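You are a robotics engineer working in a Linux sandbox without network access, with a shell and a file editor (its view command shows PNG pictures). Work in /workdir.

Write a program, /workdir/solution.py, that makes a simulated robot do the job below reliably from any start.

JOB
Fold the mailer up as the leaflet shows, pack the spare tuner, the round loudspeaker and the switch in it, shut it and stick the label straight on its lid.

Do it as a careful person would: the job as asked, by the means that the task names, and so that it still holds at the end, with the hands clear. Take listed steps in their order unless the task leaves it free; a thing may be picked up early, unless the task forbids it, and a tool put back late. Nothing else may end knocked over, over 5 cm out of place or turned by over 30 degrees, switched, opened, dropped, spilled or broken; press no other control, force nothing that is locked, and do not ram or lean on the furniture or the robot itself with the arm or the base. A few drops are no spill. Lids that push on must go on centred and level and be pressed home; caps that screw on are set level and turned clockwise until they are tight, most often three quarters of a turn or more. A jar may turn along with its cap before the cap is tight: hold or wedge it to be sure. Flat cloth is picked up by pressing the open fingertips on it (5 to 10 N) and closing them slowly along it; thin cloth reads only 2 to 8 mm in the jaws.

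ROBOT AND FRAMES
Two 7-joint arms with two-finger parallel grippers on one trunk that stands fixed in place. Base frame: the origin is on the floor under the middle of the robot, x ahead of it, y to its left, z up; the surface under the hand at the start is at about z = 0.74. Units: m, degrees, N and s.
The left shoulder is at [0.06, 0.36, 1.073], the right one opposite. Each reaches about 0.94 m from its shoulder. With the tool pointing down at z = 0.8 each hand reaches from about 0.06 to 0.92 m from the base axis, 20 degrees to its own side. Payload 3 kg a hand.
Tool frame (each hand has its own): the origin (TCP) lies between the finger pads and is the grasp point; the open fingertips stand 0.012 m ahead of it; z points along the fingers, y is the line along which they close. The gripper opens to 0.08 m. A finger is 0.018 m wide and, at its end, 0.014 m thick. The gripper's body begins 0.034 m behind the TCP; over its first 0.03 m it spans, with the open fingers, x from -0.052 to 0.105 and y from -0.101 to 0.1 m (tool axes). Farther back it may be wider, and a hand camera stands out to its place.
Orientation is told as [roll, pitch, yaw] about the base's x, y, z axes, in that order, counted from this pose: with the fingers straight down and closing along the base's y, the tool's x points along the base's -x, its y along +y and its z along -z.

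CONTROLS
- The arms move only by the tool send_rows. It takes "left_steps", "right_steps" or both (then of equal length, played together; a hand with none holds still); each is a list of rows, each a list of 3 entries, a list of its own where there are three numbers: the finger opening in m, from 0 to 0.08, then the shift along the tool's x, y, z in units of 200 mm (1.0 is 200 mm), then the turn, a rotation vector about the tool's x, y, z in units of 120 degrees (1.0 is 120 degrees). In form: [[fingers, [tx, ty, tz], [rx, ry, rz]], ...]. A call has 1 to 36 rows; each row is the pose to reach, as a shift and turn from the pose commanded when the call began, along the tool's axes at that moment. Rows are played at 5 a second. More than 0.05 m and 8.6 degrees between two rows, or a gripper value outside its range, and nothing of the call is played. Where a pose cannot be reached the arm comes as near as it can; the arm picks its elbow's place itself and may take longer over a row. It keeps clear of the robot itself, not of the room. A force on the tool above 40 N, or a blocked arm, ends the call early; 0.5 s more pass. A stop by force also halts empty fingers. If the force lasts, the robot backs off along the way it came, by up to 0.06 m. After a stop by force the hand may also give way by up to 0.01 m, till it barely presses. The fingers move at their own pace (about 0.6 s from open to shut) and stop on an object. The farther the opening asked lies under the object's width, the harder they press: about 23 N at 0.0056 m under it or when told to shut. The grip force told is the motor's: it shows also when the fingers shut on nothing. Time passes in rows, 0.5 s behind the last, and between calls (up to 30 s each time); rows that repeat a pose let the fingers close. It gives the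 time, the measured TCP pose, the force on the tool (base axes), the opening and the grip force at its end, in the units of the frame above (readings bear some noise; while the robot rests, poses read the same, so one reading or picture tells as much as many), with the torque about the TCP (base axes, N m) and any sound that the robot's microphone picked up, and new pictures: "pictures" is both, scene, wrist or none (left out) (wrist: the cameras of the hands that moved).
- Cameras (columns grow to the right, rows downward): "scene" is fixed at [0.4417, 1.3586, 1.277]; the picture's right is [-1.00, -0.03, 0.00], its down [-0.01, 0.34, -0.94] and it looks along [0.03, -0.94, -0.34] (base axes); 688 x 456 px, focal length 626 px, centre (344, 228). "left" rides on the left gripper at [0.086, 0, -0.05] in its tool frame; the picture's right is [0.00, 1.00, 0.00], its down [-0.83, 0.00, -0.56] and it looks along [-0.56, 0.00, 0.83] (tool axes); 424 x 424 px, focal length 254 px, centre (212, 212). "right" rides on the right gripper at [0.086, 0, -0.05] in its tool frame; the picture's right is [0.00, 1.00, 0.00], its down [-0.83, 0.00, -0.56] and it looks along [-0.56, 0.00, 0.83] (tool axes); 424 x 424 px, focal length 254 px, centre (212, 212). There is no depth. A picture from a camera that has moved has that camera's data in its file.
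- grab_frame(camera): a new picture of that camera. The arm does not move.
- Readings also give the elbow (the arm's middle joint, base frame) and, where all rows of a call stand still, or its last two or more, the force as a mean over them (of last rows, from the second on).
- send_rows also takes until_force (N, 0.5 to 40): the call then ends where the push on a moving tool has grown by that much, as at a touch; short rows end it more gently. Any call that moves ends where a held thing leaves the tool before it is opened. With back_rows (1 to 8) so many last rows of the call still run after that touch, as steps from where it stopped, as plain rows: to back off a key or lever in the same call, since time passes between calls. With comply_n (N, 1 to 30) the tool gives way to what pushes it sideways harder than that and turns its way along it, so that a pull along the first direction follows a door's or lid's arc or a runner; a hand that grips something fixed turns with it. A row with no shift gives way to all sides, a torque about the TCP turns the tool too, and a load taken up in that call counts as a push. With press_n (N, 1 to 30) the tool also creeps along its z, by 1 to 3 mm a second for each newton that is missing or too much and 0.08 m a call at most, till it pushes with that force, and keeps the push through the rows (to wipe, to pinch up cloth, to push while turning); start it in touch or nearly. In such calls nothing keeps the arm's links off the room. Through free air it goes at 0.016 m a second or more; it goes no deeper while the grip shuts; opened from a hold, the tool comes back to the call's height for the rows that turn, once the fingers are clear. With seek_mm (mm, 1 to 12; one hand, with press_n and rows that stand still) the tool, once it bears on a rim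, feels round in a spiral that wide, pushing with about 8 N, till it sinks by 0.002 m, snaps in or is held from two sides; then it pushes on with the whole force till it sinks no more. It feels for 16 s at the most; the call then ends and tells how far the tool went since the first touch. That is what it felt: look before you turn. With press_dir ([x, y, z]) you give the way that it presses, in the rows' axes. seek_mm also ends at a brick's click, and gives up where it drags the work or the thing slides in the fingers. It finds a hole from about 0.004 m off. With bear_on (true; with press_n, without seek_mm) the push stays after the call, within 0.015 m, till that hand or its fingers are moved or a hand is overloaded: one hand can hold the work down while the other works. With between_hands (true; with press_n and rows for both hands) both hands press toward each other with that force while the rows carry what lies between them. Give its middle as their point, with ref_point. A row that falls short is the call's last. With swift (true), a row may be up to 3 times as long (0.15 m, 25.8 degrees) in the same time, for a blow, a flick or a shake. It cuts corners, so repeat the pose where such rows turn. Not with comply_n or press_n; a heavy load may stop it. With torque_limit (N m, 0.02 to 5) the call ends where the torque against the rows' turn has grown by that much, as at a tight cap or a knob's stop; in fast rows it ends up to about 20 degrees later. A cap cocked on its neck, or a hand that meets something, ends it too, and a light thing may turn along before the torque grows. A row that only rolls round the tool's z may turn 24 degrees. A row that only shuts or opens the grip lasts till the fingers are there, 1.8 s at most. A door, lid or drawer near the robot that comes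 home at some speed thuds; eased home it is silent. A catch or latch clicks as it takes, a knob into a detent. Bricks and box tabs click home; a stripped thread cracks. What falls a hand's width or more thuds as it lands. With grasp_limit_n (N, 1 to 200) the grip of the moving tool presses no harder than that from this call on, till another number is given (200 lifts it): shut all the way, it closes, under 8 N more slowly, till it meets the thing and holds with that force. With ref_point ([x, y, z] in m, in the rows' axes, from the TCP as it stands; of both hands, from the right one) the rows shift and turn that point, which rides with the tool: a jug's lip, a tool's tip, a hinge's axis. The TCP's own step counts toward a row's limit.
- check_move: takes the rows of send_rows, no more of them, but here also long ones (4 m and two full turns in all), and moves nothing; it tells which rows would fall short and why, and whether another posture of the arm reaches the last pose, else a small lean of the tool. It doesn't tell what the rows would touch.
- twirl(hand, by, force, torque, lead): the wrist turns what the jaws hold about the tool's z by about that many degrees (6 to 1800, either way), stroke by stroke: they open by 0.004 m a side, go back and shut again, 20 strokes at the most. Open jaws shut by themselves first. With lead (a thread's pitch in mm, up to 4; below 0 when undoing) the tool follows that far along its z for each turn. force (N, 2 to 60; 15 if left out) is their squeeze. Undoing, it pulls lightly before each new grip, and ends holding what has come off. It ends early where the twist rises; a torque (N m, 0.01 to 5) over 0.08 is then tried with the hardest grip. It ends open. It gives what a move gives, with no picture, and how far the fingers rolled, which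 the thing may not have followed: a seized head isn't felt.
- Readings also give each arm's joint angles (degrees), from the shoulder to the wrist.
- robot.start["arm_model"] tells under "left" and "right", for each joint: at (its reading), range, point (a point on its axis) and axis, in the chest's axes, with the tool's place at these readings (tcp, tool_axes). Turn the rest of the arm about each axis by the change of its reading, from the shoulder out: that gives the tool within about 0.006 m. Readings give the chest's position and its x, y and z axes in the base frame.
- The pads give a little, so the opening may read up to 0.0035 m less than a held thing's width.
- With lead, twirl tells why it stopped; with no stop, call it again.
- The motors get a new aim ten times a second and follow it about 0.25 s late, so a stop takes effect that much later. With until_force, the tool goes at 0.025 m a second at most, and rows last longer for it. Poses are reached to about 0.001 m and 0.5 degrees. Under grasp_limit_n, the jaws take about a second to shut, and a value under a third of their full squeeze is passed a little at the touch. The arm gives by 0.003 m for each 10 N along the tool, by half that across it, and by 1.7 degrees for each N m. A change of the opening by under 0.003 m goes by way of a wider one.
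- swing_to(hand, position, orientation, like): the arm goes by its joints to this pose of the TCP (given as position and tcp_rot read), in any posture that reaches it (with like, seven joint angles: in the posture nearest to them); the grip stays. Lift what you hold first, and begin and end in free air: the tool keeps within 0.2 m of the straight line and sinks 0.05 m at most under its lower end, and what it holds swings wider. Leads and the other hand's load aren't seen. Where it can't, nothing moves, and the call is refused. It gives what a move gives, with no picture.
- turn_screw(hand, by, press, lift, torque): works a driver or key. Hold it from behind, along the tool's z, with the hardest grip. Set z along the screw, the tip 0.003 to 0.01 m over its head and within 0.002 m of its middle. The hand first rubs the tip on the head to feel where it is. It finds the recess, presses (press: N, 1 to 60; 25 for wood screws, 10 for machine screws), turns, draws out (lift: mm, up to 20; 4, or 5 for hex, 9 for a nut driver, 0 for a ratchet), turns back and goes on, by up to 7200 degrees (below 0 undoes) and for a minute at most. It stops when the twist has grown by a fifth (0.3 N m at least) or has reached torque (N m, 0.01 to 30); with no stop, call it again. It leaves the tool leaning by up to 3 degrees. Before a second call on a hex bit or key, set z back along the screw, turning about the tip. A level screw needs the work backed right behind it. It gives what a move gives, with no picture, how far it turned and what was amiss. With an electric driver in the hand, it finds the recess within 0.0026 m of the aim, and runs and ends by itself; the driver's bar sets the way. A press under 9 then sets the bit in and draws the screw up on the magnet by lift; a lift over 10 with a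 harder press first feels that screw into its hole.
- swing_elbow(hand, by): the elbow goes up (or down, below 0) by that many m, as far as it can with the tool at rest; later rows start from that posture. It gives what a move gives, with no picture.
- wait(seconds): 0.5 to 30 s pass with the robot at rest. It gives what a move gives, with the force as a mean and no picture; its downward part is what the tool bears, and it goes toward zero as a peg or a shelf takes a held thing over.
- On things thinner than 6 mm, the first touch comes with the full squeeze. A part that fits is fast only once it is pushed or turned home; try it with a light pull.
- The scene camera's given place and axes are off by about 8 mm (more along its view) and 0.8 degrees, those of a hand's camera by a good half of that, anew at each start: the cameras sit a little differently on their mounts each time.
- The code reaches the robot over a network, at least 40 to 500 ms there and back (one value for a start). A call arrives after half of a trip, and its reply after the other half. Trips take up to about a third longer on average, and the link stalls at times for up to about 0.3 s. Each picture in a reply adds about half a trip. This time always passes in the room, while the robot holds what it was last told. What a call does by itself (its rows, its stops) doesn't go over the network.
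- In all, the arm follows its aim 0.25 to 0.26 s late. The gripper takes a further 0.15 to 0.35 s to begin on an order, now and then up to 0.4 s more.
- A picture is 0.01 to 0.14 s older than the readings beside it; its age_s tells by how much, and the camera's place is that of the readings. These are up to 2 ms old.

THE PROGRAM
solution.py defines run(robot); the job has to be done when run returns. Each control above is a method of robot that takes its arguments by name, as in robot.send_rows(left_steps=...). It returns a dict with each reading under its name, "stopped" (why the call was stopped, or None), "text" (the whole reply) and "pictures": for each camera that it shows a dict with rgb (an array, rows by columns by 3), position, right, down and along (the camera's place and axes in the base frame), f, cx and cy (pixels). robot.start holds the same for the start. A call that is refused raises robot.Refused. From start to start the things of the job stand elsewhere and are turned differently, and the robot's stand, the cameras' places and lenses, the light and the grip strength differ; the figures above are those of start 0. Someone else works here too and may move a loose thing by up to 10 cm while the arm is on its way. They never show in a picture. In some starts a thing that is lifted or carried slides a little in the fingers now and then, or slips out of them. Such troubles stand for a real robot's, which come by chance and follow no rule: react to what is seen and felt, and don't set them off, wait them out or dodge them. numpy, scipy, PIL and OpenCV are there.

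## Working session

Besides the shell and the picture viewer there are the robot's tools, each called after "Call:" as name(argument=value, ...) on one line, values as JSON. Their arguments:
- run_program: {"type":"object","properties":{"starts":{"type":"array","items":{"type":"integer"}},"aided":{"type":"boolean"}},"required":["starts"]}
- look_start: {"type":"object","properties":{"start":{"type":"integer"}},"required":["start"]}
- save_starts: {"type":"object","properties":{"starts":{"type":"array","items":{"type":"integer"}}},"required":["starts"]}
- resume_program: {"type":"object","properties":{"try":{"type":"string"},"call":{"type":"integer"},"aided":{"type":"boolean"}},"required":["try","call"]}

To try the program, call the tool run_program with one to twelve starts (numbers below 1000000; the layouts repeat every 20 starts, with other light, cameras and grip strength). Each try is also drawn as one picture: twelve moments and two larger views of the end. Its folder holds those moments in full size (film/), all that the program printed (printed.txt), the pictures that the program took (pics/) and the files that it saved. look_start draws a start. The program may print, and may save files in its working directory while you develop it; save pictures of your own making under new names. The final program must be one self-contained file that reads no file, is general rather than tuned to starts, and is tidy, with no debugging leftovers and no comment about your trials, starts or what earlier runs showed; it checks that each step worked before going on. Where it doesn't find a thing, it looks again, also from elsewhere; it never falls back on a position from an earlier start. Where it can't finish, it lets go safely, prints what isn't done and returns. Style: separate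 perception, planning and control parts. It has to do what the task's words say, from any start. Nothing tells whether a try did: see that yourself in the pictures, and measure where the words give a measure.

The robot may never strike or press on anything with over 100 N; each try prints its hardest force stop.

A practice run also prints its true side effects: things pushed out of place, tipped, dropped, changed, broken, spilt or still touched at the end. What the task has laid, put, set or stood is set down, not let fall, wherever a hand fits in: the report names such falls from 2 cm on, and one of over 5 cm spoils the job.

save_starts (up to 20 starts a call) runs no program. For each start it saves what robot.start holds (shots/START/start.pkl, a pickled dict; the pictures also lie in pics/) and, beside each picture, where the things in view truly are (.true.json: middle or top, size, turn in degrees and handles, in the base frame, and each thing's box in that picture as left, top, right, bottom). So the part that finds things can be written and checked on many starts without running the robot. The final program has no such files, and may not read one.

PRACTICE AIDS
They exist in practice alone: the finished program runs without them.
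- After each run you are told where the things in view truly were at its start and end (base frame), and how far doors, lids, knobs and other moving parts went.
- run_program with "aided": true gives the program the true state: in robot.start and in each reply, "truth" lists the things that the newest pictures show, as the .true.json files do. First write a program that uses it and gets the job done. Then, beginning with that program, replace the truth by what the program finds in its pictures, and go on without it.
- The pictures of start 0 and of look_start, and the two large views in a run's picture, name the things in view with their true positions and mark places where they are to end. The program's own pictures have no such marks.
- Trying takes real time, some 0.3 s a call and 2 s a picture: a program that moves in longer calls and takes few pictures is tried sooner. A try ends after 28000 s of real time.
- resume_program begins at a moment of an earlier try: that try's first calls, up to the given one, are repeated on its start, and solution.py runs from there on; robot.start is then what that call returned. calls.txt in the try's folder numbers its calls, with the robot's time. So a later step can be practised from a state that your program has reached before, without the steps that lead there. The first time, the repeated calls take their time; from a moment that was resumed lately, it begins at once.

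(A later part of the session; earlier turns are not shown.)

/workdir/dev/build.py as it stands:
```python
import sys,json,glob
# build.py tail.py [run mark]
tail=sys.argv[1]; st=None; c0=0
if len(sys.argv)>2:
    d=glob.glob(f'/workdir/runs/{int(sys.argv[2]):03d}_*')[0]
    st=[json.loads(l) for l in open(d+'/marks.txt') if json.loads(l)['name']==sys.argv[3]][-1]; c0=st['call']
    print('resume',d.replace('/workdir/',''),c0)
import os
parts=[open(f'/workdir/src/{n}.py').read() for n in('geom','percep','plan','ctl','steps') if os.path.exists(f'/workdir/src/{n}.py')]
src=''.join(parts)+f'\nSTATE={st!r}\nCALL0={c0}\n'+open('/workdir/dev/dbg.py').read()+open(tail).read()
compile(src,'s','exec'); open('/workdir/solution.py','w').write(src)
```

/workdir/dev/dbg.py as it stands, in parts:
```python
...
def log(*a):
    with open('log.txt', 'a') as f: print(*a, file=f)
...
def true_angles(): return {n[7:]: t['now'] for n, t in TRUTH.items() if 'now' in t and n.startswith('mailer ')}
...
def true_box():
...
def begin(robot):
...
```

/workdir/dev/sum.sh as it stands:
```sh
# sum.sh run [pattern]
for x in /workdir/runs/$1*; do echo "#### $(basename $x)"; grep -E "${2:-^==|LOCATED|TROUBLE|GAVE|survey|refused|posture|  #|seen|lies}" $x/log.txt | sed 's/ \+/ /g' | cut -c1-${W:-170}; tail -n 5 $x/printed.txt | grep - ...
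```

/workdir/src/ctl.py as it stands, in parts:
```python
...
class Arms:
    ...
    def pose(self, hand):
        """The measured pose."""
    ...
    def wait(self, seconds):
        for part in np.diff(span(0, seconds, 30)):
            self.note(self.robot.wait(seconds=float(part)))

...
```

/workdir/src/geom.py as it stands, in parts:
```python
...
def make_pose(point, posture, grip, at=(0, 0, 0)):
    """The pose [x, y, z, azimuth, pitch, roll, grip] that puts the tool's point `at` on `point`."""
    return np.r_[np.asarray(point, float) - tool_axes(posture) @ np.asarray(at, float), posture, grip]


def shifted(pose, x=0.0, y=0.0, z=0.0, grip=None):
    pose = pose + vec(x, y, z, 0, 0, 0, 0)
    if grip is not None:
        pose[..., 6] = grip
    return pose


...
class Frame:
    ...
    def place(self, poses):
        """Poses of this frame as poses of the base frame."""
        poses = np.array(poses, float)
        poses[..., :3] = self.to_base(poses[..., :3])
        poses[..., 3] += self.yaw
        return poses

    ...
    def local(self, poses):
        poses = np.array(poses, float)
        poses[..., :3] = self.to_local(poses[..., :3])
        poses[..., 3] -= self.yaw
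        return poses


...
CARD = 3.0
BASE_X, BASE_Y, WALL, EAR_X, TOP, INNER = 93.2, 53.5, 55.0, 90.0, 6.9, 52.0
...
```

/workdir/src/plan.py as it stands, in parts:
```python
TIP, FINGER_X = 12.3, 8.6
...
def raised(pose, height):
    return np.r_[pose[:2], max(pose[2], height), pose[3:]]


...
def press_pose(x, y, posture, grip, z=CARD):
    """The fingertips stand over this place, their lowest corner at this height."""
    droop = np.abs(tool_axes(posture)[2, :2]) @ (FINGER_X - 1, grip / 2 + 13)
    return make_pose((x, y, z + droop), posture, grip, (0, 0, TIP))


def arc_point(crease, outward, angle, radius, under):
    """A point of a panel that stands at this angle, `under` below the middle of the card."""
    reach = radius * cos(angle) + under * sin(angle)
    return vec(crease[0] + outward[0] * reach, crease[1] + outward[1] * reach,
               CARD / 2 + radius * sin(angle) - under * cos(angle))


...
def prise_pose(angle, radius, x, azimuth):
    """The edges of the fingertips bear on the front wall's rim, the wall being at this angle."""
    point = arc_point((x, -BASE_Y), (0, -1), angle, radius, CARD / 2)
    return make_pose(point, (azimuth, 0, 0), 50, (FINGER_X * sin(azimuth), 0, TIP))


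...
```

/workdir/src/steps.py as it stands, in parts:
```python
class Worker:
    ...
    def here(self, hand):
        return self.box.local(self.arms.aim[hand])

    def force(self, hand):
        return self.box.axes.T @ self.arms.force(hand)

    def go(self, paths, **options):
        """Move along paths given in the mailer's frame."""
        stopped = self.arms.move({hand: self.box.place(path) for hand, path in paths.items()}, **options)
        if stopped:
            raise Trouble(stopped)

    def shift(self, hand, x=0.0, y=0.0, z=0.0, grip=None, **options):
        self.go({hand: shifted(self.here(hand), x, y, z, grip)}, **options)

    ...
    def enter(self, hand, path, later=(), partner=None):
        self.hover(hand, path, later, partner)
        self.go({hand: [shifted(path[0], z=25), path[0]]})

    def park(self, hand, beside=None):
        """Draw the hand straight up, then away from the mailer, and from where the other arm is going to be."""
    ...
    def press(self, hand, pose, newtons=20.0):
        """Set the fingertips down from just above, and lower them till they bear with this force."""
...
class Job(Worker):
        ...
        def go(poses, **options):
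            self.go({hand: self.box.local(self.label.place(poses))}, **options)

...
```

Call:
run_program(starts=[10,0,12,16], aided=true)

```text
start 10: the program ran to its end; ended at 603 s after 213 calls; force stops 0; side effects: none; picture: runs/064_start10/film.png
truly, at the start (base frame, m): mailer middle [0.482, -0.186, 0.741], turned -10.0 degrees; spare tuner middle [0.616, 0.339, 0.753], turned 98.0 degrees; mailer inside top [0.482, -0.182, 0.743], turned -10.0 degrees; round loudspeaker middle [0.631, 0.26, 0.757], turned 8.0 degrees; switch middle [0.643, 0.181, 0.755], turned 8.0 degrees; label middle [0.456, -0.449, 0.815], turned -75.0 degrees; mailer right front ear middle [0.578, -0.285, 0.741], turned to -0.0 degrees (shut 90.0, open 0.0); mailer right outer wall middle [0.601, -0.208, 0.741], turned to -0.0 degrees (shut 90.0, open 0.0); mailer right wall top middle [0.631, -0.214, 0.741], turned to 0.0 degrees (shut 90.0, open 0.0); mailer front wall middle [0.467, -0.265, 0.741], turned to 0.0 degrees (shut 90.0, open 0.0); mailer right inner wall middle [0.661, -0.219, 0.741], turned to 0.0 degrees (shut 90.0, open 0.0); label feeder middle [0.504, -0.437, 0.777], turned -75.0 degrees; mailer right back ear middle [0.607, -0.128, 0.741], turned to 0.0 degrees (shut 90.0, open 0.0); mailer back wall middle [0.496, -0.106, 0.741], turned to -0.0 degrees (shut 90.0, open 0.0); order board middle [0.631, 0.26, 0.743], turned 8.0 degrees; mailer left front ear middle [0.356, -0.244, 0.741], turned to -0.0 degrees (shut 90.0, open 0.0)
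truly, at the end (base frame, m): mailer middle [0.436, 0.061, 0.741], turned -60.0 degrees; spare tuner middle [0.616, 0.339, 0.753], turned 98.0 degrees; mailer inside top [0.439, 0.063, 0.743], turned -60.0 degrees; round loudspeaker middle [0.631, 0.26, 0.757], turned 8.0 degrees; switch middle [0.643, 0.181, 0.755], turned 8.0 degrees; label middle [0.456, -0.449, 0.815], turned -75.0 degrees; mailer tuck flap middle [0.542, 0.122, 0.91], turned to 1.2 degrees (shut 90.0, open 0.0); mailer right lid wing middle [0.569, 0.02, 0.841], turned to 0.3 degrees (shut 90.0, open 0.0); mailer lid middle [0.517, 0.108, 0.84], turned to -0.0 degrees (shut 90.0, open 0.0); mailer right front ear middle [0.451, -0.031, 0.77], turned to 98.1 degrees (shut 90.0, open 0.0); mailer right back ear middle [0.516, 0.006, 0.775], turned to 94.7 degrees (shut 90.0, open 0.0); mailer left lid wing middle [0.467, 0.196, 0.841], turned to 0.2 degrees (shut 90.0, open 0.0); mailer front wall middle [0.387, 0.032, 0.769], turned to 83.9 degrees (shut 90.0, open 0.0); mailer back wall middle [0.491, 0.093, 0.767], turned to 67.5 degrees (shut 90.0, open 0.0); mailer right outer wall middle [0.497, -0.044, 0.742], turned to 0.1 degrees (shut 90.0, open 0.0); mailer right wall top middle [0.512, -0.071, 0.742], turned to -0.0 degrees (shut 90.0, open 0.0)
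truly, parts that move: mailer right front ear turns from 90 (shut) to 0 (open) degrees: -0 at the start, -1 to 163.7 on the way, 98.1 at the end; mailer right outer wall turns from 90 (shut) to 0 (open) degrees: -0 at the start, -0 to 2.4 on the way, 0.1 at the end; mailer right wall top turns from 90 (shut) to 0 (open) degrees: 0 at the start, 0 to 0 on the way, -0 at the end; mailer front wall turns from 90 (shut) to 0 (open) degrees: 0 at the start, 0 to 140.4 on the way, 83.9 at the end; mailer right inner wall turns from 90 (shut) to 0 (open) degrees: 0 at the start, 0 to 0 on the way, -0 at the end; mailer right back ear turns from 90 (shut) to 0 (open) degrees: 0 at the start, -1.2 to 161.4 on the way, 94.7 at the end; mailer back wall turns from 90 (shut) to 0 (open) degrees: -0 at the start, -0 to 79.7 on the way, 67.5 at the end; mailer left front ear turns from 90 (shut) to 0 (open) degrees: -0 at the start, -8.5 to -0 on the way, -0.7 at the end
fold the right ears: not as it should be: right front ear
fold the right ears: not as it should be: right front ear
fold the right ears: not as it should be: right front ear

start 0: the program ran to its end; ended at 465 s after 195 calls; force stops 0; side effects: none; picture: runs/064_start0/film.png
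truly, at the start (base frame, m): mailer middle [0.497, 0.007, 0.741], turned 40.0 degrees; spare tuner middle [0.531, 0.332, 0.753], turned -83.0 degrees; mailer inside top [0.495, 0.01, 0.743], turned 40.0 degrees; round loudspeaker middle [0.517, 0.411, 0.757], turned -173.0 degrees; switch middle [0.507, 0.491, 0.755], turned -173.0 degrees; label middle [0.452, -0.247, 0.815], turned -80.0 degrees; order board middle [0.517, 0.411, 0.743], turned -173.0 degrees; mailer left outer wall middle [0.405, -0.071, 0.741], turned to -0.0 degrees (shut 90.0, open 0.0); mailer left wall top middle [0.382, -0.091, 0.741], turned to 0.0 degrees (shut 90.0, open 0.0); mailer left back ear middle [0.359, -0.006, 0.741], turned to 0.0 degrees (shut 90.0, open 0.0); mailer left inner wall middle [0.359, -0.111, 0.741], turned to 0.0 degrees (shut 90.0, open 0.0); mailer left front ear middle [0.463, -0.127, 0.741], turned to -0.0 degrees (shut 90.0, open 0.0); mailer right lid wing middle [0.47, 0.196, 0.741], turned to 0.0 degrees (shut 90.0, open 0.0); mailer back wall middle [0.445, 0.069, 0.741], turned to -0.0 degrees (shut 90.0, open 0.0); mailer front wall middle [0.55, -0.054, 0.741], turned to 0.0 degrees (shut 90.0, open 0.0); mailer left lid wing middle [0.315, 0.064, 0.741], turned to 0.0 degrees (shut 90.0, open 0.0)
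truly, at the end (base frame, m): mailer middle [0.45, 0.135, 0.741], turned -60.0 degrees; spare tuner middle [0.531, 0.332, 0.753], turned -83.0 degrees; mailer inside top [0.454, 0.137, 0.743], turned -60.0 degrees; round loudspeaker middle [0.517, 0.411, 0.757], turned -173.0 degrees; switch middle [0.507, 0.491, 0.755], turned -173.0 degrees; label middle [0.452, -0.247, 0.815], turned -80.0 degrees; mailer right inner wall middle [0.541, -0.023, 0.742], turned to -0.0 degrees (shut 90.0, open 0.0); mailer right wall top middle [0.526, 0.004, 0.742], turned to 0.0 degrees (shut 90.0, open 0.0); mailer right outer wall middle [0.511, 0.03, 0.742], turned to 0.0 degrees (shut 90.0, open 0.0); mailer left front ear middle [0.344, 0.205, 0.767], turned to -1.0 degrees (shut 90.0, open 0.0); mailer right back ear middle [0.529, 0.079, 0.774], turned to 95.2 degrees (shut 90.0, open 0.0); mailer front wall middle [0.401, 0.107, 0.769], turned to 83.3 degrees (shut 90.0, open 0.0); mailer right front ear middle [0.465, 0.042, 0.77], turned to 95.4 degrees (shut 90.0, open 0.0); mailer right lid wing middle [0.578, 0.091, 0.843], turned to 0.7 degrees (shut 90.0, open 0.0); mailer left outer wall middle [0.39, 0.24, 0.742], turned to 0.2 degrees (shut 90.0, open 0.0); mailer left wall top middle [0.374, 0.267, 0.742], turned to -0.2 degrees (shut 90.0, open 0.0)
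truly, parts that move: mailer left outer wall turns from 90 (shut) to 0 (open) degrees: -0 at the start, -0.1 to 0.4 on the way, 0.2 at the end; mailer left wall top turns from 90 (shut) to 0 (open) degrees: 0 at the start, -0.3 to 0 on the way, -0.2 at the end; mailer left back ear turns from 90 (shut) to 0 (open) degrees: 0 at the start, -2.9 to 0.2 on the way, -1.2 at the end; mailer left inner wall turns from 90 (shut) to 0 (open) degrees: 0 at the start, -0.4 to 0.2 on the way, 0.1 at the end; mailer left front ear turns from 90 (shut) to 0 (open) degrees: -0 at the start, -6.7 to -0 on the way, -1 at the end; mailer right lid wing turns from 90 (shut) to 0 (open) degrees: 0 at the start, 0 to 0.8 on the way, 0.7 at the end; mailer back wall turns from 90 (shut) to 0 (open) degrees: -0 at the start, -0 to 79.6 on the way, 73.8 at the end; mailer front wall turns from 90 (shut) to 0 (open) degrees: 0 at the start, 0 to 139.5 on the way, 83.3 at the end
raise the front wall: the front wall does not come up

start 12: the program ran to its end; ended at 581 s after 219 calls; force stops 0; side effects: none; picture: runs/064_start12/film.png
truly, at the start (base frame, m): mailer middle [0.318, -0.031, 0.741], turned -105.0 degrees; spare tuner middle [0.32, 0.278, 0.753], turned -85.0 degrees; mailer inside top [0.321, -0.032, 0.743], turned -105.0 degrees; round loudspeaker middle [0.308, 0.358, 0.757], turned -175.0 degrees; switch middle [0.299, 0.437, 0.755], turned -175.0 degrees; mailer lid middle [0.472, -0.073, 0.741], turned to -0.0 degrees (shut 90.0, open 0.0); mailer left lid wing middle [0.5, 0.025, 0.741], turned to 0.0 degrees (shut 90.0, open 0.0); mailer tuck flap middle [0.546, -0.093, 0.741], turned to -0.0 degrees (shut 90.0, open 0.0); mailer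 back wall middle [0.396, -0.053, 0.741], turned to -0.0 degrees (shut 90.0, open 0.0); mailer left back ear middle [0.424, 0.057, 0.741], turned to 0.0 degrees (shut 90.0, open 0.0); mailer right lid wing middle [0.447, -0.172, 0.741], turned to 0.0 degrees (shut 90.0, open 0.0); mailer right back ear middle [0.365, -0.162, 0.741], turned to 0.0 degrees (shut 90.0, open 0.0); mailer leaflet middle [0.735, 0.023, 0.873], turned -82.0 degrees; mailer left outer wall middle [0.349, 0.085, 0.741], turned to -0.0 degrees (shut 90.0, open 0.0); mailer left wall top middle [0.357, 0.115, 0.741], turned to 0.0 degrees (shut 90.0, open 0.0); mailer right outer wall middle [0.286, -0.148, 0.741], turned to -0.0 degrees (shut 90.0, open 0.0)
truly, at the end (base frame, m): mailer middle [0.48, 0.21, 0.741], turned -100.0 degrees; spare tuner middle [0.32, 0.278, 0.753], turned -85.0 degrees; mailer inside top [0.484, 0.209, 0.743], turned -100.0 degrees; round loudspeaker middle [0.308, 0.358, 0.757], turned -175.0 degrees; switch middle [0.299, 0.437, 0.755], turned -175.0 degrees; label middle [0.33, -0.374, 0.815], turned -106.0 degrees; mailer tuck flap middle [0.604, 0.188, 0.909], turned to 1.2 degrees (shut 90.0, open 0.0); mailer right lid wing middle [0.557, 0.093, 0.84], turned to 0.5 degrees (shut 90.0, open 0.0); mailer lid middle [0.575, 0.193, 0.84], turned to 0.1 degrees (shut 90.0, open 0.0); mailer right back ear middle [0.507, 0.116, 0.775], turned to 95.1 degrees (shut 90.0, open 0.0); mailer left lid wing middle [0.592, 0.293, 0.84], turned to 0.2 degrees (shut 90.0, open 0.0); mailer right front ear middle [0.431, 0.129, 0.771], turned to 95.8 degrees (shut 90.0, open 0.0); mailer back wall middle [0.543, 0.198, 0.767], turned to 66.5 degrees (shut 90.0, open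 0.0); mailer front wall middle [0.423, 0.22, 0.768], turned to 81.8 degrees (shut 90.0, open 0.0); mailer right outer wall middle [0.459, 0.09, 0.742], turned to 0.0 degrees (shut 90.0, open 0.0); mailer right wall top middle [0.454, 0.06, 0.742], turned to -0.0 degrees (shut 90.0, open 0.0)
truly, parts that move: mailer lid turns from 90 (shut) to 0 (open) degrees: -0 at the start, -0.1 to 12.2 on the way, 0.1 at the end; mailer left lid wing turns from 90 (shut) to 0 (open) degrees: 0 at the start, 0 to 0.2 on the way, 0.2 at the end; mailer tuck flap turns from 90 (shut) to 0 (open) degrees: -0 at the start, -0 to 2.4 on the way, 1.2 at the end; mailer back wall turns from 90 (shut) to 0 (open) degrees: -0 at the start, -0.1 to 79.6 on the way, 66.5 at the end; mailer left back ear turns from 90 (shut) to 0 (open) degrees: 0 at the start, -2.9 to 0.2 on the way, -1.1 at the end; mailer right lid wing turns from 90 (shut) to 0 (open) degrees: 0 at the start, 0 to 0.6 on the way, 0.5 at the end; mailer right back ear turns from 90 (shut) to 0 (open) degrees: 0 at the start, -1.2 to 160.6 on the way, 95.1 at the end; mailer left outer wall turns from 90 (shut) to 0 (open) degrees: -0 at the start, -0 to 0.4 on the way, 0.2 at the end
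fold the right ears: not as it should be: right front ear
fold the right ears: not as it should be: right front ear
fold the right ears: not as it should be: right front ear

start 16: the program ran to its end; ended at 660 s after 260 calls; force stops 2, the hardest at 40 N; side effects: none; picture: runs/064_start16/film.png
truly, at the start (base frame, m): mailer middle [0.436, -0.097, 0.741], turned -15.0 degrees; spare tuner middle [0.423, 0.311, 0.753], turned -158.0 degrees; mailer inside top [0.437, -0.093, 0.743], turned -15.0 degrees; round loudspeaker middle [0.495, 0.346, 0.757], turned 112.0 degrees; switch middle [0.569, 0.377, 0.755], turned 112.0 degrees; label middle [0.436, -0.42, 0.815], turned -99.0 degrees; mailer right outer wall middle [0.553, -0.127, 0.741], turned to -0.0 degrees (shut 90.0, open 0.0); mailer right wall top middle [0.583, -0.135, 0.741], turned to 0.0 degrees (shut 90.0, open 0.0); mailer right front ear middle [0.525, -0.203, 0.741], turned to -0.0 degrees (shut 90.0, open 0.0); mailer right inner wall middle [0.612, -0.143, 0.741], turned to 0.0 degrees (shut 90.0, open 0.0); mailer right back ear middle [0.566, -0.048, 0.741], turned to 0.0 degrees (shut 90.0, open 0.0); mailer front wall middle [0.415, -0.175, 0.741], turned to 0.0 degrees (shut 90.0, open 0.0); mailer back wall middle [0.456, -0.018, 0.741], turned to -0.0 degrees (shut 90.0, open 0.0); order board middle [0.495, 0.346, 0.743], turned 112.0 degrees; mailer right lid wing middle [0.575, 0.033, 0.741], turned to 0.0 degrees (shut 90.0, open 0.0); mailer tuck flap middle [0.496, 0.132, 0.741], turned to -0.0 degrees (shut 90.0, open 0.0)
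truly, at the end (base frame, m): mailer middle [0.569, -0.059, 0.741], turned -90.0 degrees; spare tuner middle [0.423, 0.311, 0.753], turned -158.0 degrees; mailer inside top [0.573, -0.059, 0.743], turned -90.0 degrees; round loudspeaker middle [0.495, 0.346, 0.757], turned 112.0 degrees; switch middle [0.569, 0.377, 0.755], turned 112.0 degrees; label middle [0.436, -0.42, 0.815], turned -99.0 degrees; mailer tuck flap middle [0.695, -0.059, 0.909], turned to 1.2 degrees (shut 90.0, open 0.0); mailer right lid wing middle [0.665, -0.161, 0.84], turned to 0.5 degrees (shut 90.0, open 0.0); mailer lid middle [0.665, -0.059, 0.84], turned to 0.2 degrees (shut 90.0, open 0.0); mailer right back ear middle [0.612, -0.147, 0.775], turned to 96.1 degrees (shut 90.0, open 0.0); mailer right front ear middle [0.536, -0.146, 0.77], turned to 97.4 degrees (shut 90.0, open 0.0); mailer left lid wing middle [0.665, 0.043, 0.84], turned to 0.2 degrees (shut 90.0, open 0.0); order board middle [0.495, 0.346, 0.743], turned 112.0 degrees; mailer back wall middle [0.634, -0.059, 0.767], turned to 66.5 degrees (shut 90.0, open 0.0); mailer front wall middle [0.513, -0.059, 0.769], turned to 83.9 degrees (shut 90.0, open 0.0); mailer right outer wall middle [0.569, -0.18, 0.742], turned to 0.0 degrees (shut 90.0, open 0.0)
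truly, parts that move: mailer right outer wall turns from 90 (shut) to 0 (open) degrees: -0 at the start, -0 to 2.4 on the way, 0 at the end; mailer right wall top turns from 90 (shut) to 0 (open) degrees: 0 at the start, 0 to 0 on the way, -0 at the end; mailer right front ear turns from 90 (shut) to 0 (open) degrees: -0 at the start, -1.2 to 163.5 on the way, 97.4 at the end; mailer right inner wall turns from 90 (shut) to 0 (open) degrees: 0 at the start, 0 to 0 on the way, -0 at the end; mailer right back ear turns from 90 (shut) to 0 (open) degrees: 0 at the start, -1.2 to 160.2 on the way, 96.1 at the end; mailer front wall turns from 90 (shut) to 0 (open) degrees: 0 at the start, 0 to 140.4 on the way, 83.9 at the end; mailer back wall turns from 90 (shut) to 0 (open) degrees: -0 at the start, -0 to 79.6 on the way, 66.5 at the end; mailer right lid wing turns from 90 (shut) to 0 (open) degrees: 0 at the start, 0 to 1.2 on the way, 0.5 at the end
raise the front wall: stopped in row 10 (right hand): the force on the tool passed its limit at 40 N (the readings are from after the stop); the commanded pose is now the measured one
raise the front wall: stopped in row 5 (right hand): the force on the tool passed its limit at 40 N (the readings are from after the stop); the commanded pose is now the measured one
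fold the right ears: not as it should be: right front ear
fold the right ears: not as it should be: right front ear
fold the right ears: not as it should be: right front ear
```

```bash
cd /workdir; W=200 sh dev/sum.sh 064 'LOCATED|TROUBLE|GAVE|survey|refused|check|  #|seen|lies|clicks|^== end' | grep -v "held thing left"
```

```text
#### 064_start0
 survey d(-0.5,-0.1,0.0)
TROUBLE the front wall does not come up [ 30.2 32.8 6.4 136. -2.5 -3.1 -11.7] [ -3.6 47.3 33.2 106.4 -40.2 38.5 -76.4]
[77] LOCATED 0.98 d(-0.3,0.2,0.2) fw=0/-0
[118] LOCATED 0.97 d(-0.2,-0.0,0.2) fw=83/85
[165] LOCATED 0.89 d(0.4,-0.5,0.0) bw=80/81
 # 188 left hand out of reach, approached as far as the arm can: row 1 (row 1: the arm would meet the robot's body; short by 0.034 m and 0.0 degrees)
TROUBLE left hand out of reach, approached as far as the arm can [-73.6 45.7 80.4 161.6 -91.6 31.9 28.4] [ 26.5 37.9 4.7 120.7 -27.3 3.5 23.2]
 # 191 left hand out of reach, approached as far as the arm can: row 1 (row 1: the arm would meet the robot's body; short by 0.036 m and 0.0 degrees)
 # 192 left hand out of reach, approached as far as the arm can: row 1 (row 1: the arm would meet the robot's body; short by 0.036 m and 0.0 degrees)
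GAVE UP left hand out of reach, approached as far as the arm can
 # 195 left hand out of reach, approached as far as the arm can: row 1 (row 1: the arm would meet the robot's body; short by 0.036 m and 0.0 degrees)
#### 064_start10
 survey d(0.0,0.1,0.5)
[70] LOCATED 0.98 d(0.2,0.1,0.5) fw=84/86
[116] LOCATED 0.92 d(-0.1,-0.1,0.6) bw=80/81
[147] LOCATED 0.79 d(-0.3,-0.6,0.4) rfe=97/50 rbe=95/101
 refused left it found no way there; nothing moved
[181] LOCATED 0.87 d(-0.1,-0.7,0.4) rfe=97/50 rbe=95/103
[213] LOCATED 0.85 d(-0.6,0.0,0.4) rfe=98/2 rbe=95/102
GAVE UP three attempts failed
#### 064_start12
 survey d(-0.0,-0.9,0.5)
[78] LOCATED 0.86 d(0.1,-1.0,0.5) fw=82/83
[124] LOCATED 0.89 d(0.3,-1.8,0.6) bw=80/82
[155] LOCATED 0.75 d(-0.1,-0.7,0.6) tf=1/36 rbe=95/100 rfe=95/56
[187] LOCATED 0.97 d(0.2,-0.9,0.7) rbe=95/101 rfe=96/62
[219] LOCATED 0.95 d(-0.0,-1.0,0.5) rbe=95/101 rfe=96/62
GAVE UP three attempts failed
#### 064_start16
 survey d(-0.8,-0.4,-0.8)
 # 47 stopped in row 10 (right hand): the force on the tool passed its limit at 40 N (the readings are from after the stop); the commanded pose is now the measured one
TROUBLE stopped in row 10 (right hand): the force on the tool passed its limit at 40 N (the readings are from after the stop); the commanded pose is now the measured one [ -3.2 51.3 43.6 120. -53.5 22
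[58] LOCATED 0.97 d(-0.5,-0.2,-0.7) fw=10/9
 # 86 stopped in row 5 (right hand): the force on the tool passed its limit at 40 N (the readings are from after the stop); the commanded pose is now the measured one
TROUBLE stopped in row 5 (right hand): the force on the tool passed its limit at 40 N (the readings are from after the stop); the commanded pose is now the measured one [ -3.3 51.1 43.4 120.1 -53. 22.
[97] LOCATED 0.96 d(-0.4,-0.3,-0.6) fw=25/25
[119] LOCATED 0.97 d(-0.6,-0.2,-0.7) fw=84/87
[165] LOCATED 0.87 d(-0.2,-0.6,-0.8) bw=80/82
[196] LOCATED 0.94 d(-0.4,-0.9,-0.8) rfe=97/59 rbe=93/100
[228] LOCATED 0.93 d(-0.3,-0.4,-0.6) rfe=97/29 rbe=96/103
[260] LOCATED 0.92 d(-0.6,-0.4,-0.7) rfe=97/50 rbe=96/102
GAVE UP three attempts failed
```

```bash
cd /workdir && sed -n '1,32p' runs/064_start0/log.txt | cut -c1-170 | sed 's/ \+/ /g'; echo; grep -v "  #" runs/064_start16/log.txt | sed -n '1,26p' | cut -c1-170| sed 's/ \+/ /g'; grep -A12 "fold the right ears" runs/064_start0/log.txt | cut -c1-170| sed 's/ \+/ /g'
```

```text
 survey d(-0.5,-0.1,0.0)
== raise the front wall call 28 clock 36.2
 lifter [(2.2, 'right', 40, -90), (3.3, 'right', 0, -90), (4.1, 'right', 40, 90)]
 lifter right 40 -90
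[38] pressed l:[0.8 28.5 16.7] F[-0.8 7.4 24.9] g80.2 | d(-0.5,-0.1,0.1) z-0 
[43] pressed r:[40.1 -121.7 12.3] F[0.7 -1.3 2.5] g49.9 | d(-0.3,-0.4,0.1) z-0 
[44] edge r:[39.8 -117.3 12.5] F[1.1 -10.3 1.8] g50.2 | d(-0.4,-0.6,0.1) z-0 
[45] edge r:[39.8 -117.2 12.5] F[1.4 -16.5 1.9] g50.2 | d(-0.2,-0.4,0.1) z-0 
[46] prised r:[39.4 -96.2 45.8] F[-0.1 -0. 0.1] g50.2 | d(-0.2,-0.0,0.3) z-0 
[47] released r:[39.9 -122.8 29.1] F[0.3 0. 0.2] g50.2 | d(-0.2,-0.0,0.3) z-0 
[50] pressed r:[40. -122.1 12.4] F[-0.4 1.3 2.3] g50.2 | d(-0.0,-0.1,0.3) z-0 
[51] edge r:[39.8 -117.1 12.6] F[0.7 -9.7 2. ] g49.6 | d(-0.0,-0.1,0.3) z-0 
[52] edge r:[39.7 -117. 12.6] F[-0.4 -16.2 3.4] g49.6 | d(-0.0,-0.1,0.3) z-0 
[53] edge r:[39.7 -116.9 12.6] F[1. -18.8 3.4] g49.6 | d(-0.2,-0.0,0.3) z-0 
[54] prised r:[39.8 -94.2 43.6] F[0.7 0.4 -0.7] g50.1 | d(-0.2,0.3,0.4) z-0 
[55] released r:[40.7 -122. 27.8] F[-0.1 -0.4 -0.3] g50.1 | d(-0.2,0.2,0.3) z-0 
[60] pressed r:[39.8 -121.5 12.1] F[0. -1.1 3.5] g50.1 | d(-0.2,-0.0,0.3) z-0 
[61] edge r:[39.3 -116.9 12.2] F[-1.4 -9.4 2.6] g50.0 | d(-0.2,-0.0,0.3) z-0 
[62] edge r:[39.3 -116.8 12.3] F[0.3 -16.8 4. ] g50.0 | d(-0.2,-0.0,0.3) z-0 
[63] edge r:[39.5 -116.3 12.5] F[0. -20.2 4.1] g50.0 | d(-0.0,0.4,0.5) z-0 
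[64] edge r:[39.5 -116. 12.5] F[1.9 -22.1 3.1] g50.0 | d(-0.1,0.5,0.5) z-0 
[65] prised r:[39.4 -93. 43.3] F[0.1 0. 0.5] g49.9 | d(-0.1,0.9,0.4) z-0 
[66] released r:[40.1 -121.2 29. ] F[0.6 0.3 0. ] g49.9 | d(-0.1,0.8,0.5) z-0 
TROUBLE the front wall does not come up [ 30.2 32.8 6.4 136. -2.5 -3.1 -11.7] [ -3.6 47.3 33.2 106.4 -40.2 38.5 -76.4]
[77] LOCATED 0.98 d(-0.3,0.2,0.2) fw=0/-0
 lifter [(2.2, 'right', 40, -90), (3.1, 'right', 0, -90), (4.1, 'right', 40, 90)]
 lifter right 0 -90
[86] pressed l:[0. 28.9 16.9] F[0.4 7. 24.9] g80.2 | d(-0.3,-0.0,0.2) z-0 
[89] pressed r:[0.5 -121.7 12.3] F[-1.8 0.7 1.7] g49.8 | d(-0.5,-0.2,0.2) z-0 
[90] edge r:[-0.5 -117.3 12.3] F[0.4 -10.4 1.3] g49.9 | d(-0.5,-0.3,0.1) z-0 
[91] edge r:[-0.5 -117.1 12.3] F[0.1 -16.6 1.3] g49.9 | d(-0.5,-0.3,0.1) z-0 
[92] prised r:[-0.8 -104.2 48.2] F[-3.2 -15.3 7.4] g49.8 | d(-0.5,0.4,-0.1) z-0 fw=41

 survey d(-0.8,-0.4,-0.8)
== raise the front wall call 27 clock 41.7
 lifter [(1.6, 'right', 40, -90), (1.7, 'right', 0, -90), (4.4, 'right', -40, -90)]
 lifter right 40 -90
[37] pressed l:[-0.1 27.7 16.7] F[-5.7 1.5 24.2] g79.9 | d(-1.0,-0.2,-0.7) z-0 
[40] pressed r:[39.6 -122.5 12.2] F[0.8 -0.6 2.1] g49.8 | d(-0.9,-0.2,-0.7) z-0 
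[41] edge r:[39.8 -117.5 12.5] F[0.2 -17.5 9. ] g50.0 | d(-0.6,0.1,-0.7) z-0 
[42] prised r:[39.4 -98.1 47.4] F[-0.8 0.3 -0.2] g50.1 | d(-0.1,1.8,-0.2) z-0 fw=10
[43] released r:[40. -123.1 28.8] F[0.5 0.2 0.1] g50.1 | d(-0.1,1.7,-0.3) z-0 fw=10
[46] pressed r:[39.9 -121.6 12.1] F[0. -0.8 2.4] g50.1 | d(-0.1,1.7,-0.3) z-0 fw=10
TROUBLE stopped in row 10 (right hand): the force on the tool passed its limit at 40 N (the readings are from after the stop); the commanded pose is now the measured one 
[58] LOCATED 0.97 d(-0.5,-0.2,-0.7) fw=10/9
 lifter [(1.6, 'right', 40, -90), (1.6, 'right', 0, -90), (4.2, 'right', -40, -90)]
 lifter right 0 -90
[67] pressed l:[0.3 28.3 16.8] F[-6.4 6.1 26.9] g79.9 | d(-0.2,-0.3,-0.7) z-0 fw=10
[72] pressed r:[0.1 -122. 12.4] F[-0.3 -0.6 2.6] g49.9 | d(-0.1,-0.3,-0.7) z-0 fw=10
[73] edge r:[-0.8 -116.7 12.3] F[0.7 -10.9 2.1] g50.6 | d(0.1,-0.2,-0.7) z-0 fw=9
[74] edge r:[-0.6 -116.2 12.4] F[-0.6 -19.9 7. ] g50.5 | d(0.4,-0.0,-0.7) z-0 fw=9
[75] prised r:[-0. -98.6 45.2] F[-0.3 -4.4 -0.5] g50.4 | d(0.5,0.8,-0.7) z-0 fw=49
[76] released r:[-0.5 -123.4 28.7] F[0.8 0.3 0.3] g50.2 | d(0.5,0.7,-0.7) z-0 fw=21
[78] pressed r:[-0.4 -121.5 12.3] F[0.1 0.9 2.1] g50.0 | d(0.5,0.6,-0.6) z-0 fw=21
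[79] edge r:[0.2 -113.8 12.6] F[-2.1 -5.1 1.3] g49.4 | d(0.7,0.5,-0.6) z-0 fw=21
[80] edge r:[0.3 -113.6 12.3] F[-1.3 -14.8 5.3] g49.5 | d(0.7,0.5,-0.6) z-0 fw=21
[81] edge r:[0.5 -112.8 12.7] F[0.4 -21.8 7.2] g49.5 | d(1.0,1.2,-0.7) z-0 fw=22
[82] prised r:[0.2 -94. 45.9] F[-0.5 -3.1 -2. ] g50.2 | d(1.2,1.3,-0.7) z0 fw=55
[83] released r:[-1.9 -118.4 28.4] F[0.5 -0.1 -0.6] g50.0 | d(1.2,1.1,-0.6) z-0 fw=25
== fold the right ears call 165 clock 386.9
 place [390. 135. 740. -80.] cost 1.1 crowd 0.1 [4.4 9.4]
 place [450. 135. 740. -60.] cost 1.9 crowd 0.3 [1.6 3.4]
 place [360. 210. 740. -90.] cost 1.9 crowd 0.2 [13.4 17.6]
 place [405. 210. 740. -60.] cost 2.5 crowd 0.1 [11.1 12.7]
 place [ 405. 30. 740. -130.] cost 4.0 crowd 1.8 [ 4.8 13.6]
 place [ 405. -90. 740. -130.] cost 4.1 crowd 1.6 [15.5 16.3]
 posture left [-78. 63. 112. 147. -45. 69. -52.] strain 2.5 [1. 0.7 0. 0. 0. 0.2 0. 0.3 0.1]
[170] gripped l:[-72.1 -53.9 42.1] F[-0.1 -0.1 0.3] g2.7 | d(0.3,0.1,0.2) z0 bw=77 fw=90
[171] dragged l:[-72.7 -53.1 42.2] F[-0.2 -0.6 0.6] g2.7 | d(-0.1,0.6,-0.1) z0 bw=74 fw=90
[176] front 160 r:[107. -29.2 31.8] F[-0.4 0.5 0.1] g80.0 l:[-72.8 -53.3 42.1] F[-1.6 0.5 6.1] g2.7 | d(-0.3,0.3,-0.2) z-0 fw=90 rfe=161
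 posture right [-20. 43. 62. 96. -22. 49. -45.] strain 2.3 [0. 0. 0. 0.3 0. 0.4 1.3 0.2 0. ]
[183] back 160 r:[105.2 37.5 40. ] F[0.3 0.1 -0.1] g80.0 l:[-72.7 -53.5 42. ] F[-0.5 0.6 6. ] g2.7 | d(-0.5,0.7,0.3) z0 fw=90 rbe=161 rfe=95
```

```bash
cd /workdir && cat > dev/t3.py <<'E'
def run(robot):
    job = begin(robot); A = job.arms; h = 'right'
    job.park(h); near = press_pose(0, 30, (90, 15, 0), 80)
    job.enter('left', [shifted(near, z=6)], partner=job.box.place([prise_pose(0, 60, 0, -90)])); job.press('left', near, 26)
    job.report = lambda *a: None
    V = [('base', 0, (-90, 0, 0), 50, (-8.6, 0)), ('x40', 40, (-90, 0, 0), 50, (-8.6, 0)), ('shut', 40, (-90, 0, 0), 0, (-8.6, 0)),
         ('p8', 0, (-90, 8, 0), 50, (-8.6, 0)), ('p16', 0, (-90, 16, 0), 50, (-8.6, 0)), ('p28', 0, (-90, 28, 0), 50, (-8.6, 0)), ('p-5', 0, (-90, -5, 0), 50, (-8.6, 0)),
         ('x40p8', 40, (-90, 8, 0), 50, (-8.6, 0)), ('x40p16', 40, (-90, 16, 0), 50, (-8.6, 0)), ('base', 0, (-90, 0, 0), 50, (-8.6, 0))]
    job.enter(h, [shifted(prise_pose(0, 62, 0, -90), z=20)])
    for name, x, posture, grip, at in V:
        def P(angle, radius): return make_pose(arc_point((x, -BASE_Y), (0, -1), angle, radius, CARD / 2), posture, grip, (*at, TIP))
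        try:
            job.go({h: [raised(job.here(h), 30), shifted(P(0, 62), z=12), shifted(P(0, 62), z=3)]}, speed=60)
            job.press(h, P(0, 62), 2.5); z0 = job.here(h)[2] - P(0, 62)[2]
            job.shift(h, y=9, speed=5, rest=2)
            for _ in range(6):
                missing = 11 + job.force(h)[1]
                if missing < 1: break
                job.shift(h, y=min(0.45 * missing, 3), speed=5, rest=2)
            radius = 62 - (job.here(h)[1] - P(0, 62)[1]); real = job.box.local(A.pose(h)) - P(0, 54.5)
            s = f'{name} z0 {z0:.1f} r {radius:.1f} real {real[1:3]} F{job.force(h)[1:]}'
            for a in (3, 7, 12, 17, 22):
                job.go({h: [P(a, radius)]}, speed=10, rest=2); s += f" |{true_angles()['front wall']:.1f} {job.force(h)[1:]}"
            job.go({h: [P(14, radius), P(8, radius + 3), P(6, 62)]}, speed=20)
            log(re.sub(r'\[ +', '[', re.sub(' +', ' ', s)), '> %.1f' % true_angles()['front wall'])
        except Trouble as e: log(name, e)
E
python dev/build.py dev/t3.py 64 "raise the front wall"
```

```text
resume runs/064_start0 28
```

Call:
resume_program(try="runs/064_start0", call=28, aided=true)

```text
start 0: the program ran to its end; ended at 267 s after 140 calls; force stops 1, the hardest at 40 N; side effects: pc mailer is still touched; picture: runs/065_start0/film.png
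truly, at the start (base frame, m): mailer middle [0.497, 0.007, 0.741], turned 40.0 degrees; spare tuner middle [0.531, 0.332, 0.753], turned -83.0 degrees; mailer inside top [0.495, 0.01, 0.743], turned 40.0 degrees; round loudspeaker middle [0.517, 0.411, 0.757], turned -173.0 degrees; switch middle [0.507, 0.491, 0.755], turned -173.0 degrees; label middle [0.452, -0.247, 0.815], turned -80.0 degrees; order board middle [0.517, 0.411, 0.743], turned -173.0 degrees; mailer left outer wall middle [0.405, -0.071, 0.741], turned to -0.0 degrees (shut 90.0, open 0.0); mailer left wall top middle [0.382, -0.091, 0.741], turned to 0.0 degrees (shut 90.0, open 0.0); mailer left back ear middle [0.359, -0.006, 0.741], turned to 0.0 degrees (shut 90.0, open 0.0); mailer left inner wall middle [0.359, -0.111, 0.741], turned to 0.0 degrees (shut 90.0, open 0.0); mailer left front ear middle [0.463, -0.127, 0.741], turned to -0.0 degrees (shut 90.0, open 0.0); mailer right lid wing middle [0.47, 0.196, 0.741], turned to 0.0 degrees (shut 90.0, open 0.0); mailer back wall middle [0.445, 0.069, 0.741], turned to -0.0 degrees (shut 90.0, open 0.0); mailer front wall middle [0.55, -0.054, 0.741], turned to 0.0 degrees (shut 90.0, open 0.0); mailer left lid wing middle [0.315, 0.064, 0.741], turned to 0.0 degrees (shut 90.0, open 0.0)
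truly, at the end (base frame, m): mailer middle [0.484, 0.024, 0.741], turned 41.0 degrees; spare tuner middle [0.531, 0.332, 0.753], turned -83.0 degrees; mailer inside top [0.481, 0.027, 0.743], turned 41.0 degrees; round loudspeaker middle [0.517, 0.411, 0.757], turned -173.0 degrees; switch middle [0.507, 0.491, 0.755], turned -173.0 degrees; mailer front wall middle [0.536, -0.038, 0.742], turned to 2.1 degrees (shut 90.0, open 0.0); mailer back wall middle [0.431, 0.085, 0.742], turned to 0.0 degrees (shut 90.0, open 0.0); mailer right outer wall middle [0.576, 0.102, 0.742], turned to 0.0 degrees (shut 90.0, open 0.0); mailer left outer wall middle [0.392, -0.055, 0.742], turned to 0.0 degrees (shut 90.0, open 0.0); mailer left front ear middle [0.45, -0.11, 0.742], turned to 0.0 degrees (shut 90.0, open 0.0); mailer right front ear middle [0.622, 0.037, 0.742], turned to 0.0 degrees (shut 90.0, open 0.0); mailer right back ear middle [0.518, 0.158, 0.742], turned to 0.0 degrees (shut 90.0, open 0.0); mailer left back ear middle [0.346, 0.011, 0.742], turned to 0.0 degrees (shut 90.0, open 0.0); mailer lid middle [0.38, 0.146, 0.742], turned to -0.0 degrees (shut 90.0, open 0.0); mailer right wall top middle [0.599, 0.123, 0.742], turned to -0.0 degrees (shut 90.0, open 0.0); mailer left wall top middle [0.368, -0.075, 0.742], turned to -0.0 degrees (shut 90.0, open 0.0)
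truly, parts that move: mailer left outer wall turns from 90 (shut) to 0 (open) degrees: -0 at the start, -0 to 0.1 on the way, 0 at the end; mailer left wall top turns from 90 (shut) to 0 (open) degrees: 0 at the start, 0 to 0 on the way, -0 at the end; mailer left back ear turns from 90 (shut) to 0 (open) degrees: 0 at the start, 0 to 0 on the way, 0 at the end; mailer left inner wall turns from 90 (shut) to 0 (open) degrees: 0 at the start, 0 to 0 on the way, 0 at the end; mailer left front ear turns from 90 (shut) to 0 (open) degrees: -0 at the start, -0 to -0 on the way, 0 at the end; mailer right lid wing turns from 90 (shut) to 0 (open) degrees: 0 at the start, 0 to 0 on the way, 0 at the end; mailer back wall turns from 90 (shut) to 0 (open) degrees: -0 at the start, -0 to 0.2 on the way, 0 at the end; mailer front wall turns from 90 (shut) to 0 (open) degrees: 0 at the start, 0 to 13.4 on the way, 2.1 at the end
```

```bash
cd /workdir; cat runs/065*/log.txt | cut -c1-220
```

```text
[35] pressed l:[-0.1 32.5 16.8] F[-3.5 6.4 25.4] g80.1 | d(-0.5,-0.1,0.1) z-0 
base z0 -1.1 r 51.0 real [-1. -0.] F[-10.6 2.2] |2.6 [-10.6 -0.7] |6.0 [-10.4 -1.2] |9.4 [-9.7 -1.3] |13.1 [-9.8 -1.2] |0.1 [0.3 -0.3] > 0.1
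x40 z0 -1.4 r 50.7 real [-1. -0.] F[-10.7 1.7] |3.1 [-10.2 -0.6] |6.3 [-10. -0.9] |0.0 [-2.4 -0.5] |0.0 [-0.2 -0.2] |0.0 [-0. 0.1] > 0.0
shut z0 -0.5 r 50.0 real [-1. 0.1] F[-11.8 2.1] |2.1 [-12.2 -0.6] |6.0 [-11.4 -1.1] |9.7 [-10.9 -1.1] |13.4 [-11.2 -1.5] |-0.0 [-1. -0.2] > 0.0
p8 z0 1.4 r 50.7 real [-0.8 2.5] F[-11.1 0.9] |0.7 [-11.8 0.3] |4.6 [-11.1 -0.1] |8.5 [-11.2 -1. ] |-0.0 [-4. -0.1] |-0.0 [0.1 -0.1] > -0.0
p16 z0 5.0 r 36.0 real [17.4 7.7] F[-6.2 5.7] |-0.0 [-3.8 14.2] |-0.0 [-4.2 7. ] |-0.0 [-0. 0.3] |-0.0 [-0.4 0.2] |-0.0 [-0.1 0.1] > -0.0
  # 103 stopped in row 5 (right hand): the force on the tool passed its limit at 40 N (the readings are from after the stop); the commanded pose is now the measured one
p28 stopped in row 5 (right hand): the force on the tool passed its limit at 40 N (the readings are from after the stop); the commanded pose is now the measured one
p-5 z0 -0.5 r 35.1 real [19.9 1. ] F[-2.9 -0.3] |2.4 [-1.9 -0.9] |2.2 [-0.6 -0.2] |2.2 [0.2 -0.1] |2.2 [-0. -0.1] |2.2 [0.3 0.3] > 2.2
x40p8 z0 0.7 r 35.0 real [19.9 2.4] F[-3.8 3.3] |2.0 [-3.5 1.4] |2.2 [-1.6 -0.8] |2.2 [-0.2 -0.1] |2.2 [0.2 -0. ] |2.2 [-0.1 0.2] > 2.2
x40p16 z0 3.1 r 35.0 real [20.3 5. ] F[-3.2 3.2] |2.2 [-3.7 5.8] |1.7 [-0.1 0.2] |1.7 [0.2 0.1] |1.7 [-0.2 -0. ] |1.7 [0.5 -0.2] > 1.7
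base z0 -1.3 r 35.0 real [20.2 0.2] F[-1.5 2.7] |2.1 [-0.5 -0. ] |2.1 [-0.2 -0. ] |2.1 [0.4 -0. ] |2.1 [-0.3 0.2] |2.1 [0. -0.1] > 2.1
```

```bash
cd /workdir && cat > dev/t3.py <<'E'
def run(robot):
    job = begin(robot); A = job.arms; h = 'right'
    job.park(h); near = press_pose(0, 30, (90, 15, 0), 80)
    job.enter('left', [shifted(near, z=6)], partner=job.box.place([prise_pose(0, 60, 0, -90)])); job.press('left', near, 26)
    job.report = lambda *a: None
    V = [(x, pitch, grip, N, st, dz) for x, pitch, grip, N, st, dz in [(0, 0, 50, 14, 3, 0), (0, 0, 50, 14, 9, 0), (0, 0, 50, 14, 18, 0), (40, 0, 50, 14, 3, 0), (40, 0, 50, 14, 9, 0), (40, 0, 50, 14, 18, 0), (28, 0, 0, 14, 3, 0), (28, 0, 0, 14, 9, 0), (28, 0, 0, 14, 18, 0), (28, -2, 0, 14, 9, 0), (28, -5, 0, 14, 9, 0), (28, 2, 0, 14, 9, 0), (28, 0, 0, 8, 9, 0), (28, 0, 0, 19, 9, 0), (28, 0, 0, 14, 9, 1.5)]]
    job.enter(h, [shifted(prise_pose(0, 62, 0, -90), z=20)])
    for x, pitch, grip, N, st, dz in V:
        job.box = true_box()
        def P(angle, radius): return make_pose(arc_point((x, -BASE_Y), (0, -1), angle, radius, CARD / 2), (-90, pitch, 0), grip, (-8.6, 0, TIP))
        try:
            job.go({h: [raised(job.here(h), 30), shifted(P(0, 60), z=12), shifted(P(0, 60), z=3)]}, speed=60)
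            job.press(h, P(0, 60), 2.5); z0 = job.here(h)[2] - P(0, 60)[2]
            job.shift(h, y=7, speed=5, rest=2)
            for _ in range(5):
                missing = N + job.force(h)[1]
                if missing < 1: break
                job.shift(h, y=min(0.45 * missing, 3), speed=5, rest=2)
            radius = 60 - (job.here(h)[1] - P(0, 60)[1]); real = job.box.local(A.pose(h)) - P(0, 54.5)
            s = f'{x} p{pitch} g{grip} st{st} dz{dz}: z0 {z0:.1f} r {radius:.1f} real {real[1:3]} F{job.force(h)[1:]}'
            job.go({h: [P(a, radius - dz * a / 18) for a in np.arange(st, 19, st)]}); s += f" |{true_angles()['front wall']:.1f} {job.force(h)[1:]}"
            A.wait(2); s += f" |{true_angles()['front wall']:.1f} {job.force(h)[1:]}"
            job.go({h: [P(14, radius + 1), P(8, radius + 4), P(6, 62)]}, speed=20)
            log(re.sub(r'\[ +', '[', re.sub(' +', ' ', s)), '> %.1f' % true_angles()['front wall'])
        except Trouble as e: log(e)
E
python dev/build.py dev/t3.py 64 "raise the front wall"
```

```text
resume runs/064_start0 28
```

Call:
resume_program(try="runs/064_start0", call=28, aided=true)

```text
start 0: the program ran to its end; ended at 290 s after 155 calls; force stops 0; side effects: pc mailer is still touched; picture: runs/066_start0/film.png
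truly, at the start (base frame, m): mailer middle [0.497, 0.007, 0.741], turned 40.0 degrees; spare tuner middle [0.531, 0.332, 0.753], turned -83.0 degrees; mailer inside top [0.495, 0.01, 0.743], turned 40.0 degrees; round loudspeaker middle [0.517, 0.411, 0.757], turned -173.0 degrees; switch middle [0.507, 0.491, 0.755], turned -173.0 degrees; label middle [0.452, -0.247, 0.815], turned -80.0 degrees; order board middle [0.517, 0.411, 0.743], turned -173.0 degrees; mailer left outer wall middle [0.405, -0.071, 0.741], turned to -0.0 degrees (shut 90.0, open 0.0); mailer left wall top middle [0.382, -0.091, 0.741], turned to 0.0 degrees (shut 90.0, open 0.0); mailer left back ear middle [0.359, -0.006, 0.741], turned to 0.0 degrees (shut 90.0, open 0.0); mailer left inner wall middle [0.359, -0.111, 0.741], turned to 0.0 degrees (shut 90.0, open 0.0); mailer left front ear middle [0.463, -0.127, 0.741], turned to -0.0 degrees (shut 90.0, open 0.0); mailer right lid wing middle [0.47, 0.196, 0.741], turned to 0.0 degrees (shut 90.0, open 0.0); mailer back wall middle [0.445, 0.069, 0.741], turned to -0.0 degrees (shut 90.0, open 0.0); mailer front wall middle [0.55, -0.054, 0.741], turned to 0.0 degrees (shut 90.0, open 0.0); mailer left lid wing middle [0.315, 0.064, 0.741], turned to 0.0 degrees (shut 90.0, open 0.0)
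truly, at the end (base frame, m): mailer middle [0.497, 0.008, 0.741], turned 41.0 degrees; spare tuner middle [0.531, 0.332, 0.753], turned -83.0 degrees; mailer inside top [0.495, 0.011, 0.743], turned 41.0 degrees; round loudspeaker middle [0.517, 0.411, 0.757], turned -173.0 degrees; switch middle [0.507, 0.491, 0.755], turned -173.0 degrees; mailer back wall middle [0.444, 0.07, 0.742], turned to 0.2 degrees (shut 90.0, open 0.0); mailer front wall middle [0.55, -0.053, 0.747], turned to 11.0 degrees (shut 90.0, open 0.0); mailer right front ear middle [0.635, 0.022, 0.746], turned to -0.0 degrees (shut 90.0, open 0.0); mailer right back ear middle [0.531, 0.142, 0.742], turned to 0.0 degrees (shut 90.0, open 0.0); mailer left back ear middle [0.359, -0.005, 0.742], turned to 0.0 degrees (shut 90.0, open 0.0); mailer right outer wall middle [0.589, 0.087, 0.742], turned to 0.1 degrees (shut 90.0, open 0.0); mailer left outer wall middle [0.405, -0.071, 0.742], turned to 0.1 degrees (shut 90.0, open 0.0); mailer lid middle [0.393, 0.13, 0.742], turned to -0.1 degrees (shut 90.0, open 0.0); mailer right wall top middle [0.612, 0.107, 0.742], turned to -0.0 degrees (shut 90.0, open 0.0); mailer left wall top middle [0.382, -0.091, 0.742], turned to -0.0 degrees (shut 90.0, open 0.0); mailer right lid wing middle [0.47, 0.197, 0.742], turned to -0.0 degrees (shut 90.0, open 0.0)
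truly, parts that move: mailer left outer wall turns from 90 (shut) to 0 (open) degrees: -0 at the start, -0 to 0.1 on the way, 0.1 at the end; mailer left wall top turns from 90 (shut) to 0 (open) degrees: 0 at the start, 0 to 0 on the way, -0 at the end; mailer left back ear turns from 90 (shut) to 0 (open) degrees: 0 at the start, 0 to 0.1 on the way, 0 at the end; mailer left inner wall turns from 90 (shut) to 0 (open) degrees: 0 at the start, 0 to 0 on the way, 0 at the end; mailer left front ear turns from 90 (shut) to 0 (open) degrees: -0 at the start, -0 to -0 on the way, -0 at the end; mailer right lid wing turns from 90 (shut) to 0 (open) degrees: 0 at the start, 0 to 0 on the way, -0 at the end; mailer back wall turns from 90 (shut) to 0 (open) degrees: -0 at the start, -0 to 1.4 on the way, 0.2 at the end; mailer front wall turns from 90 (shut) to 0 (open) degrees: 0 at the start, 0 to 25.6 on the way, 11 at the end
```

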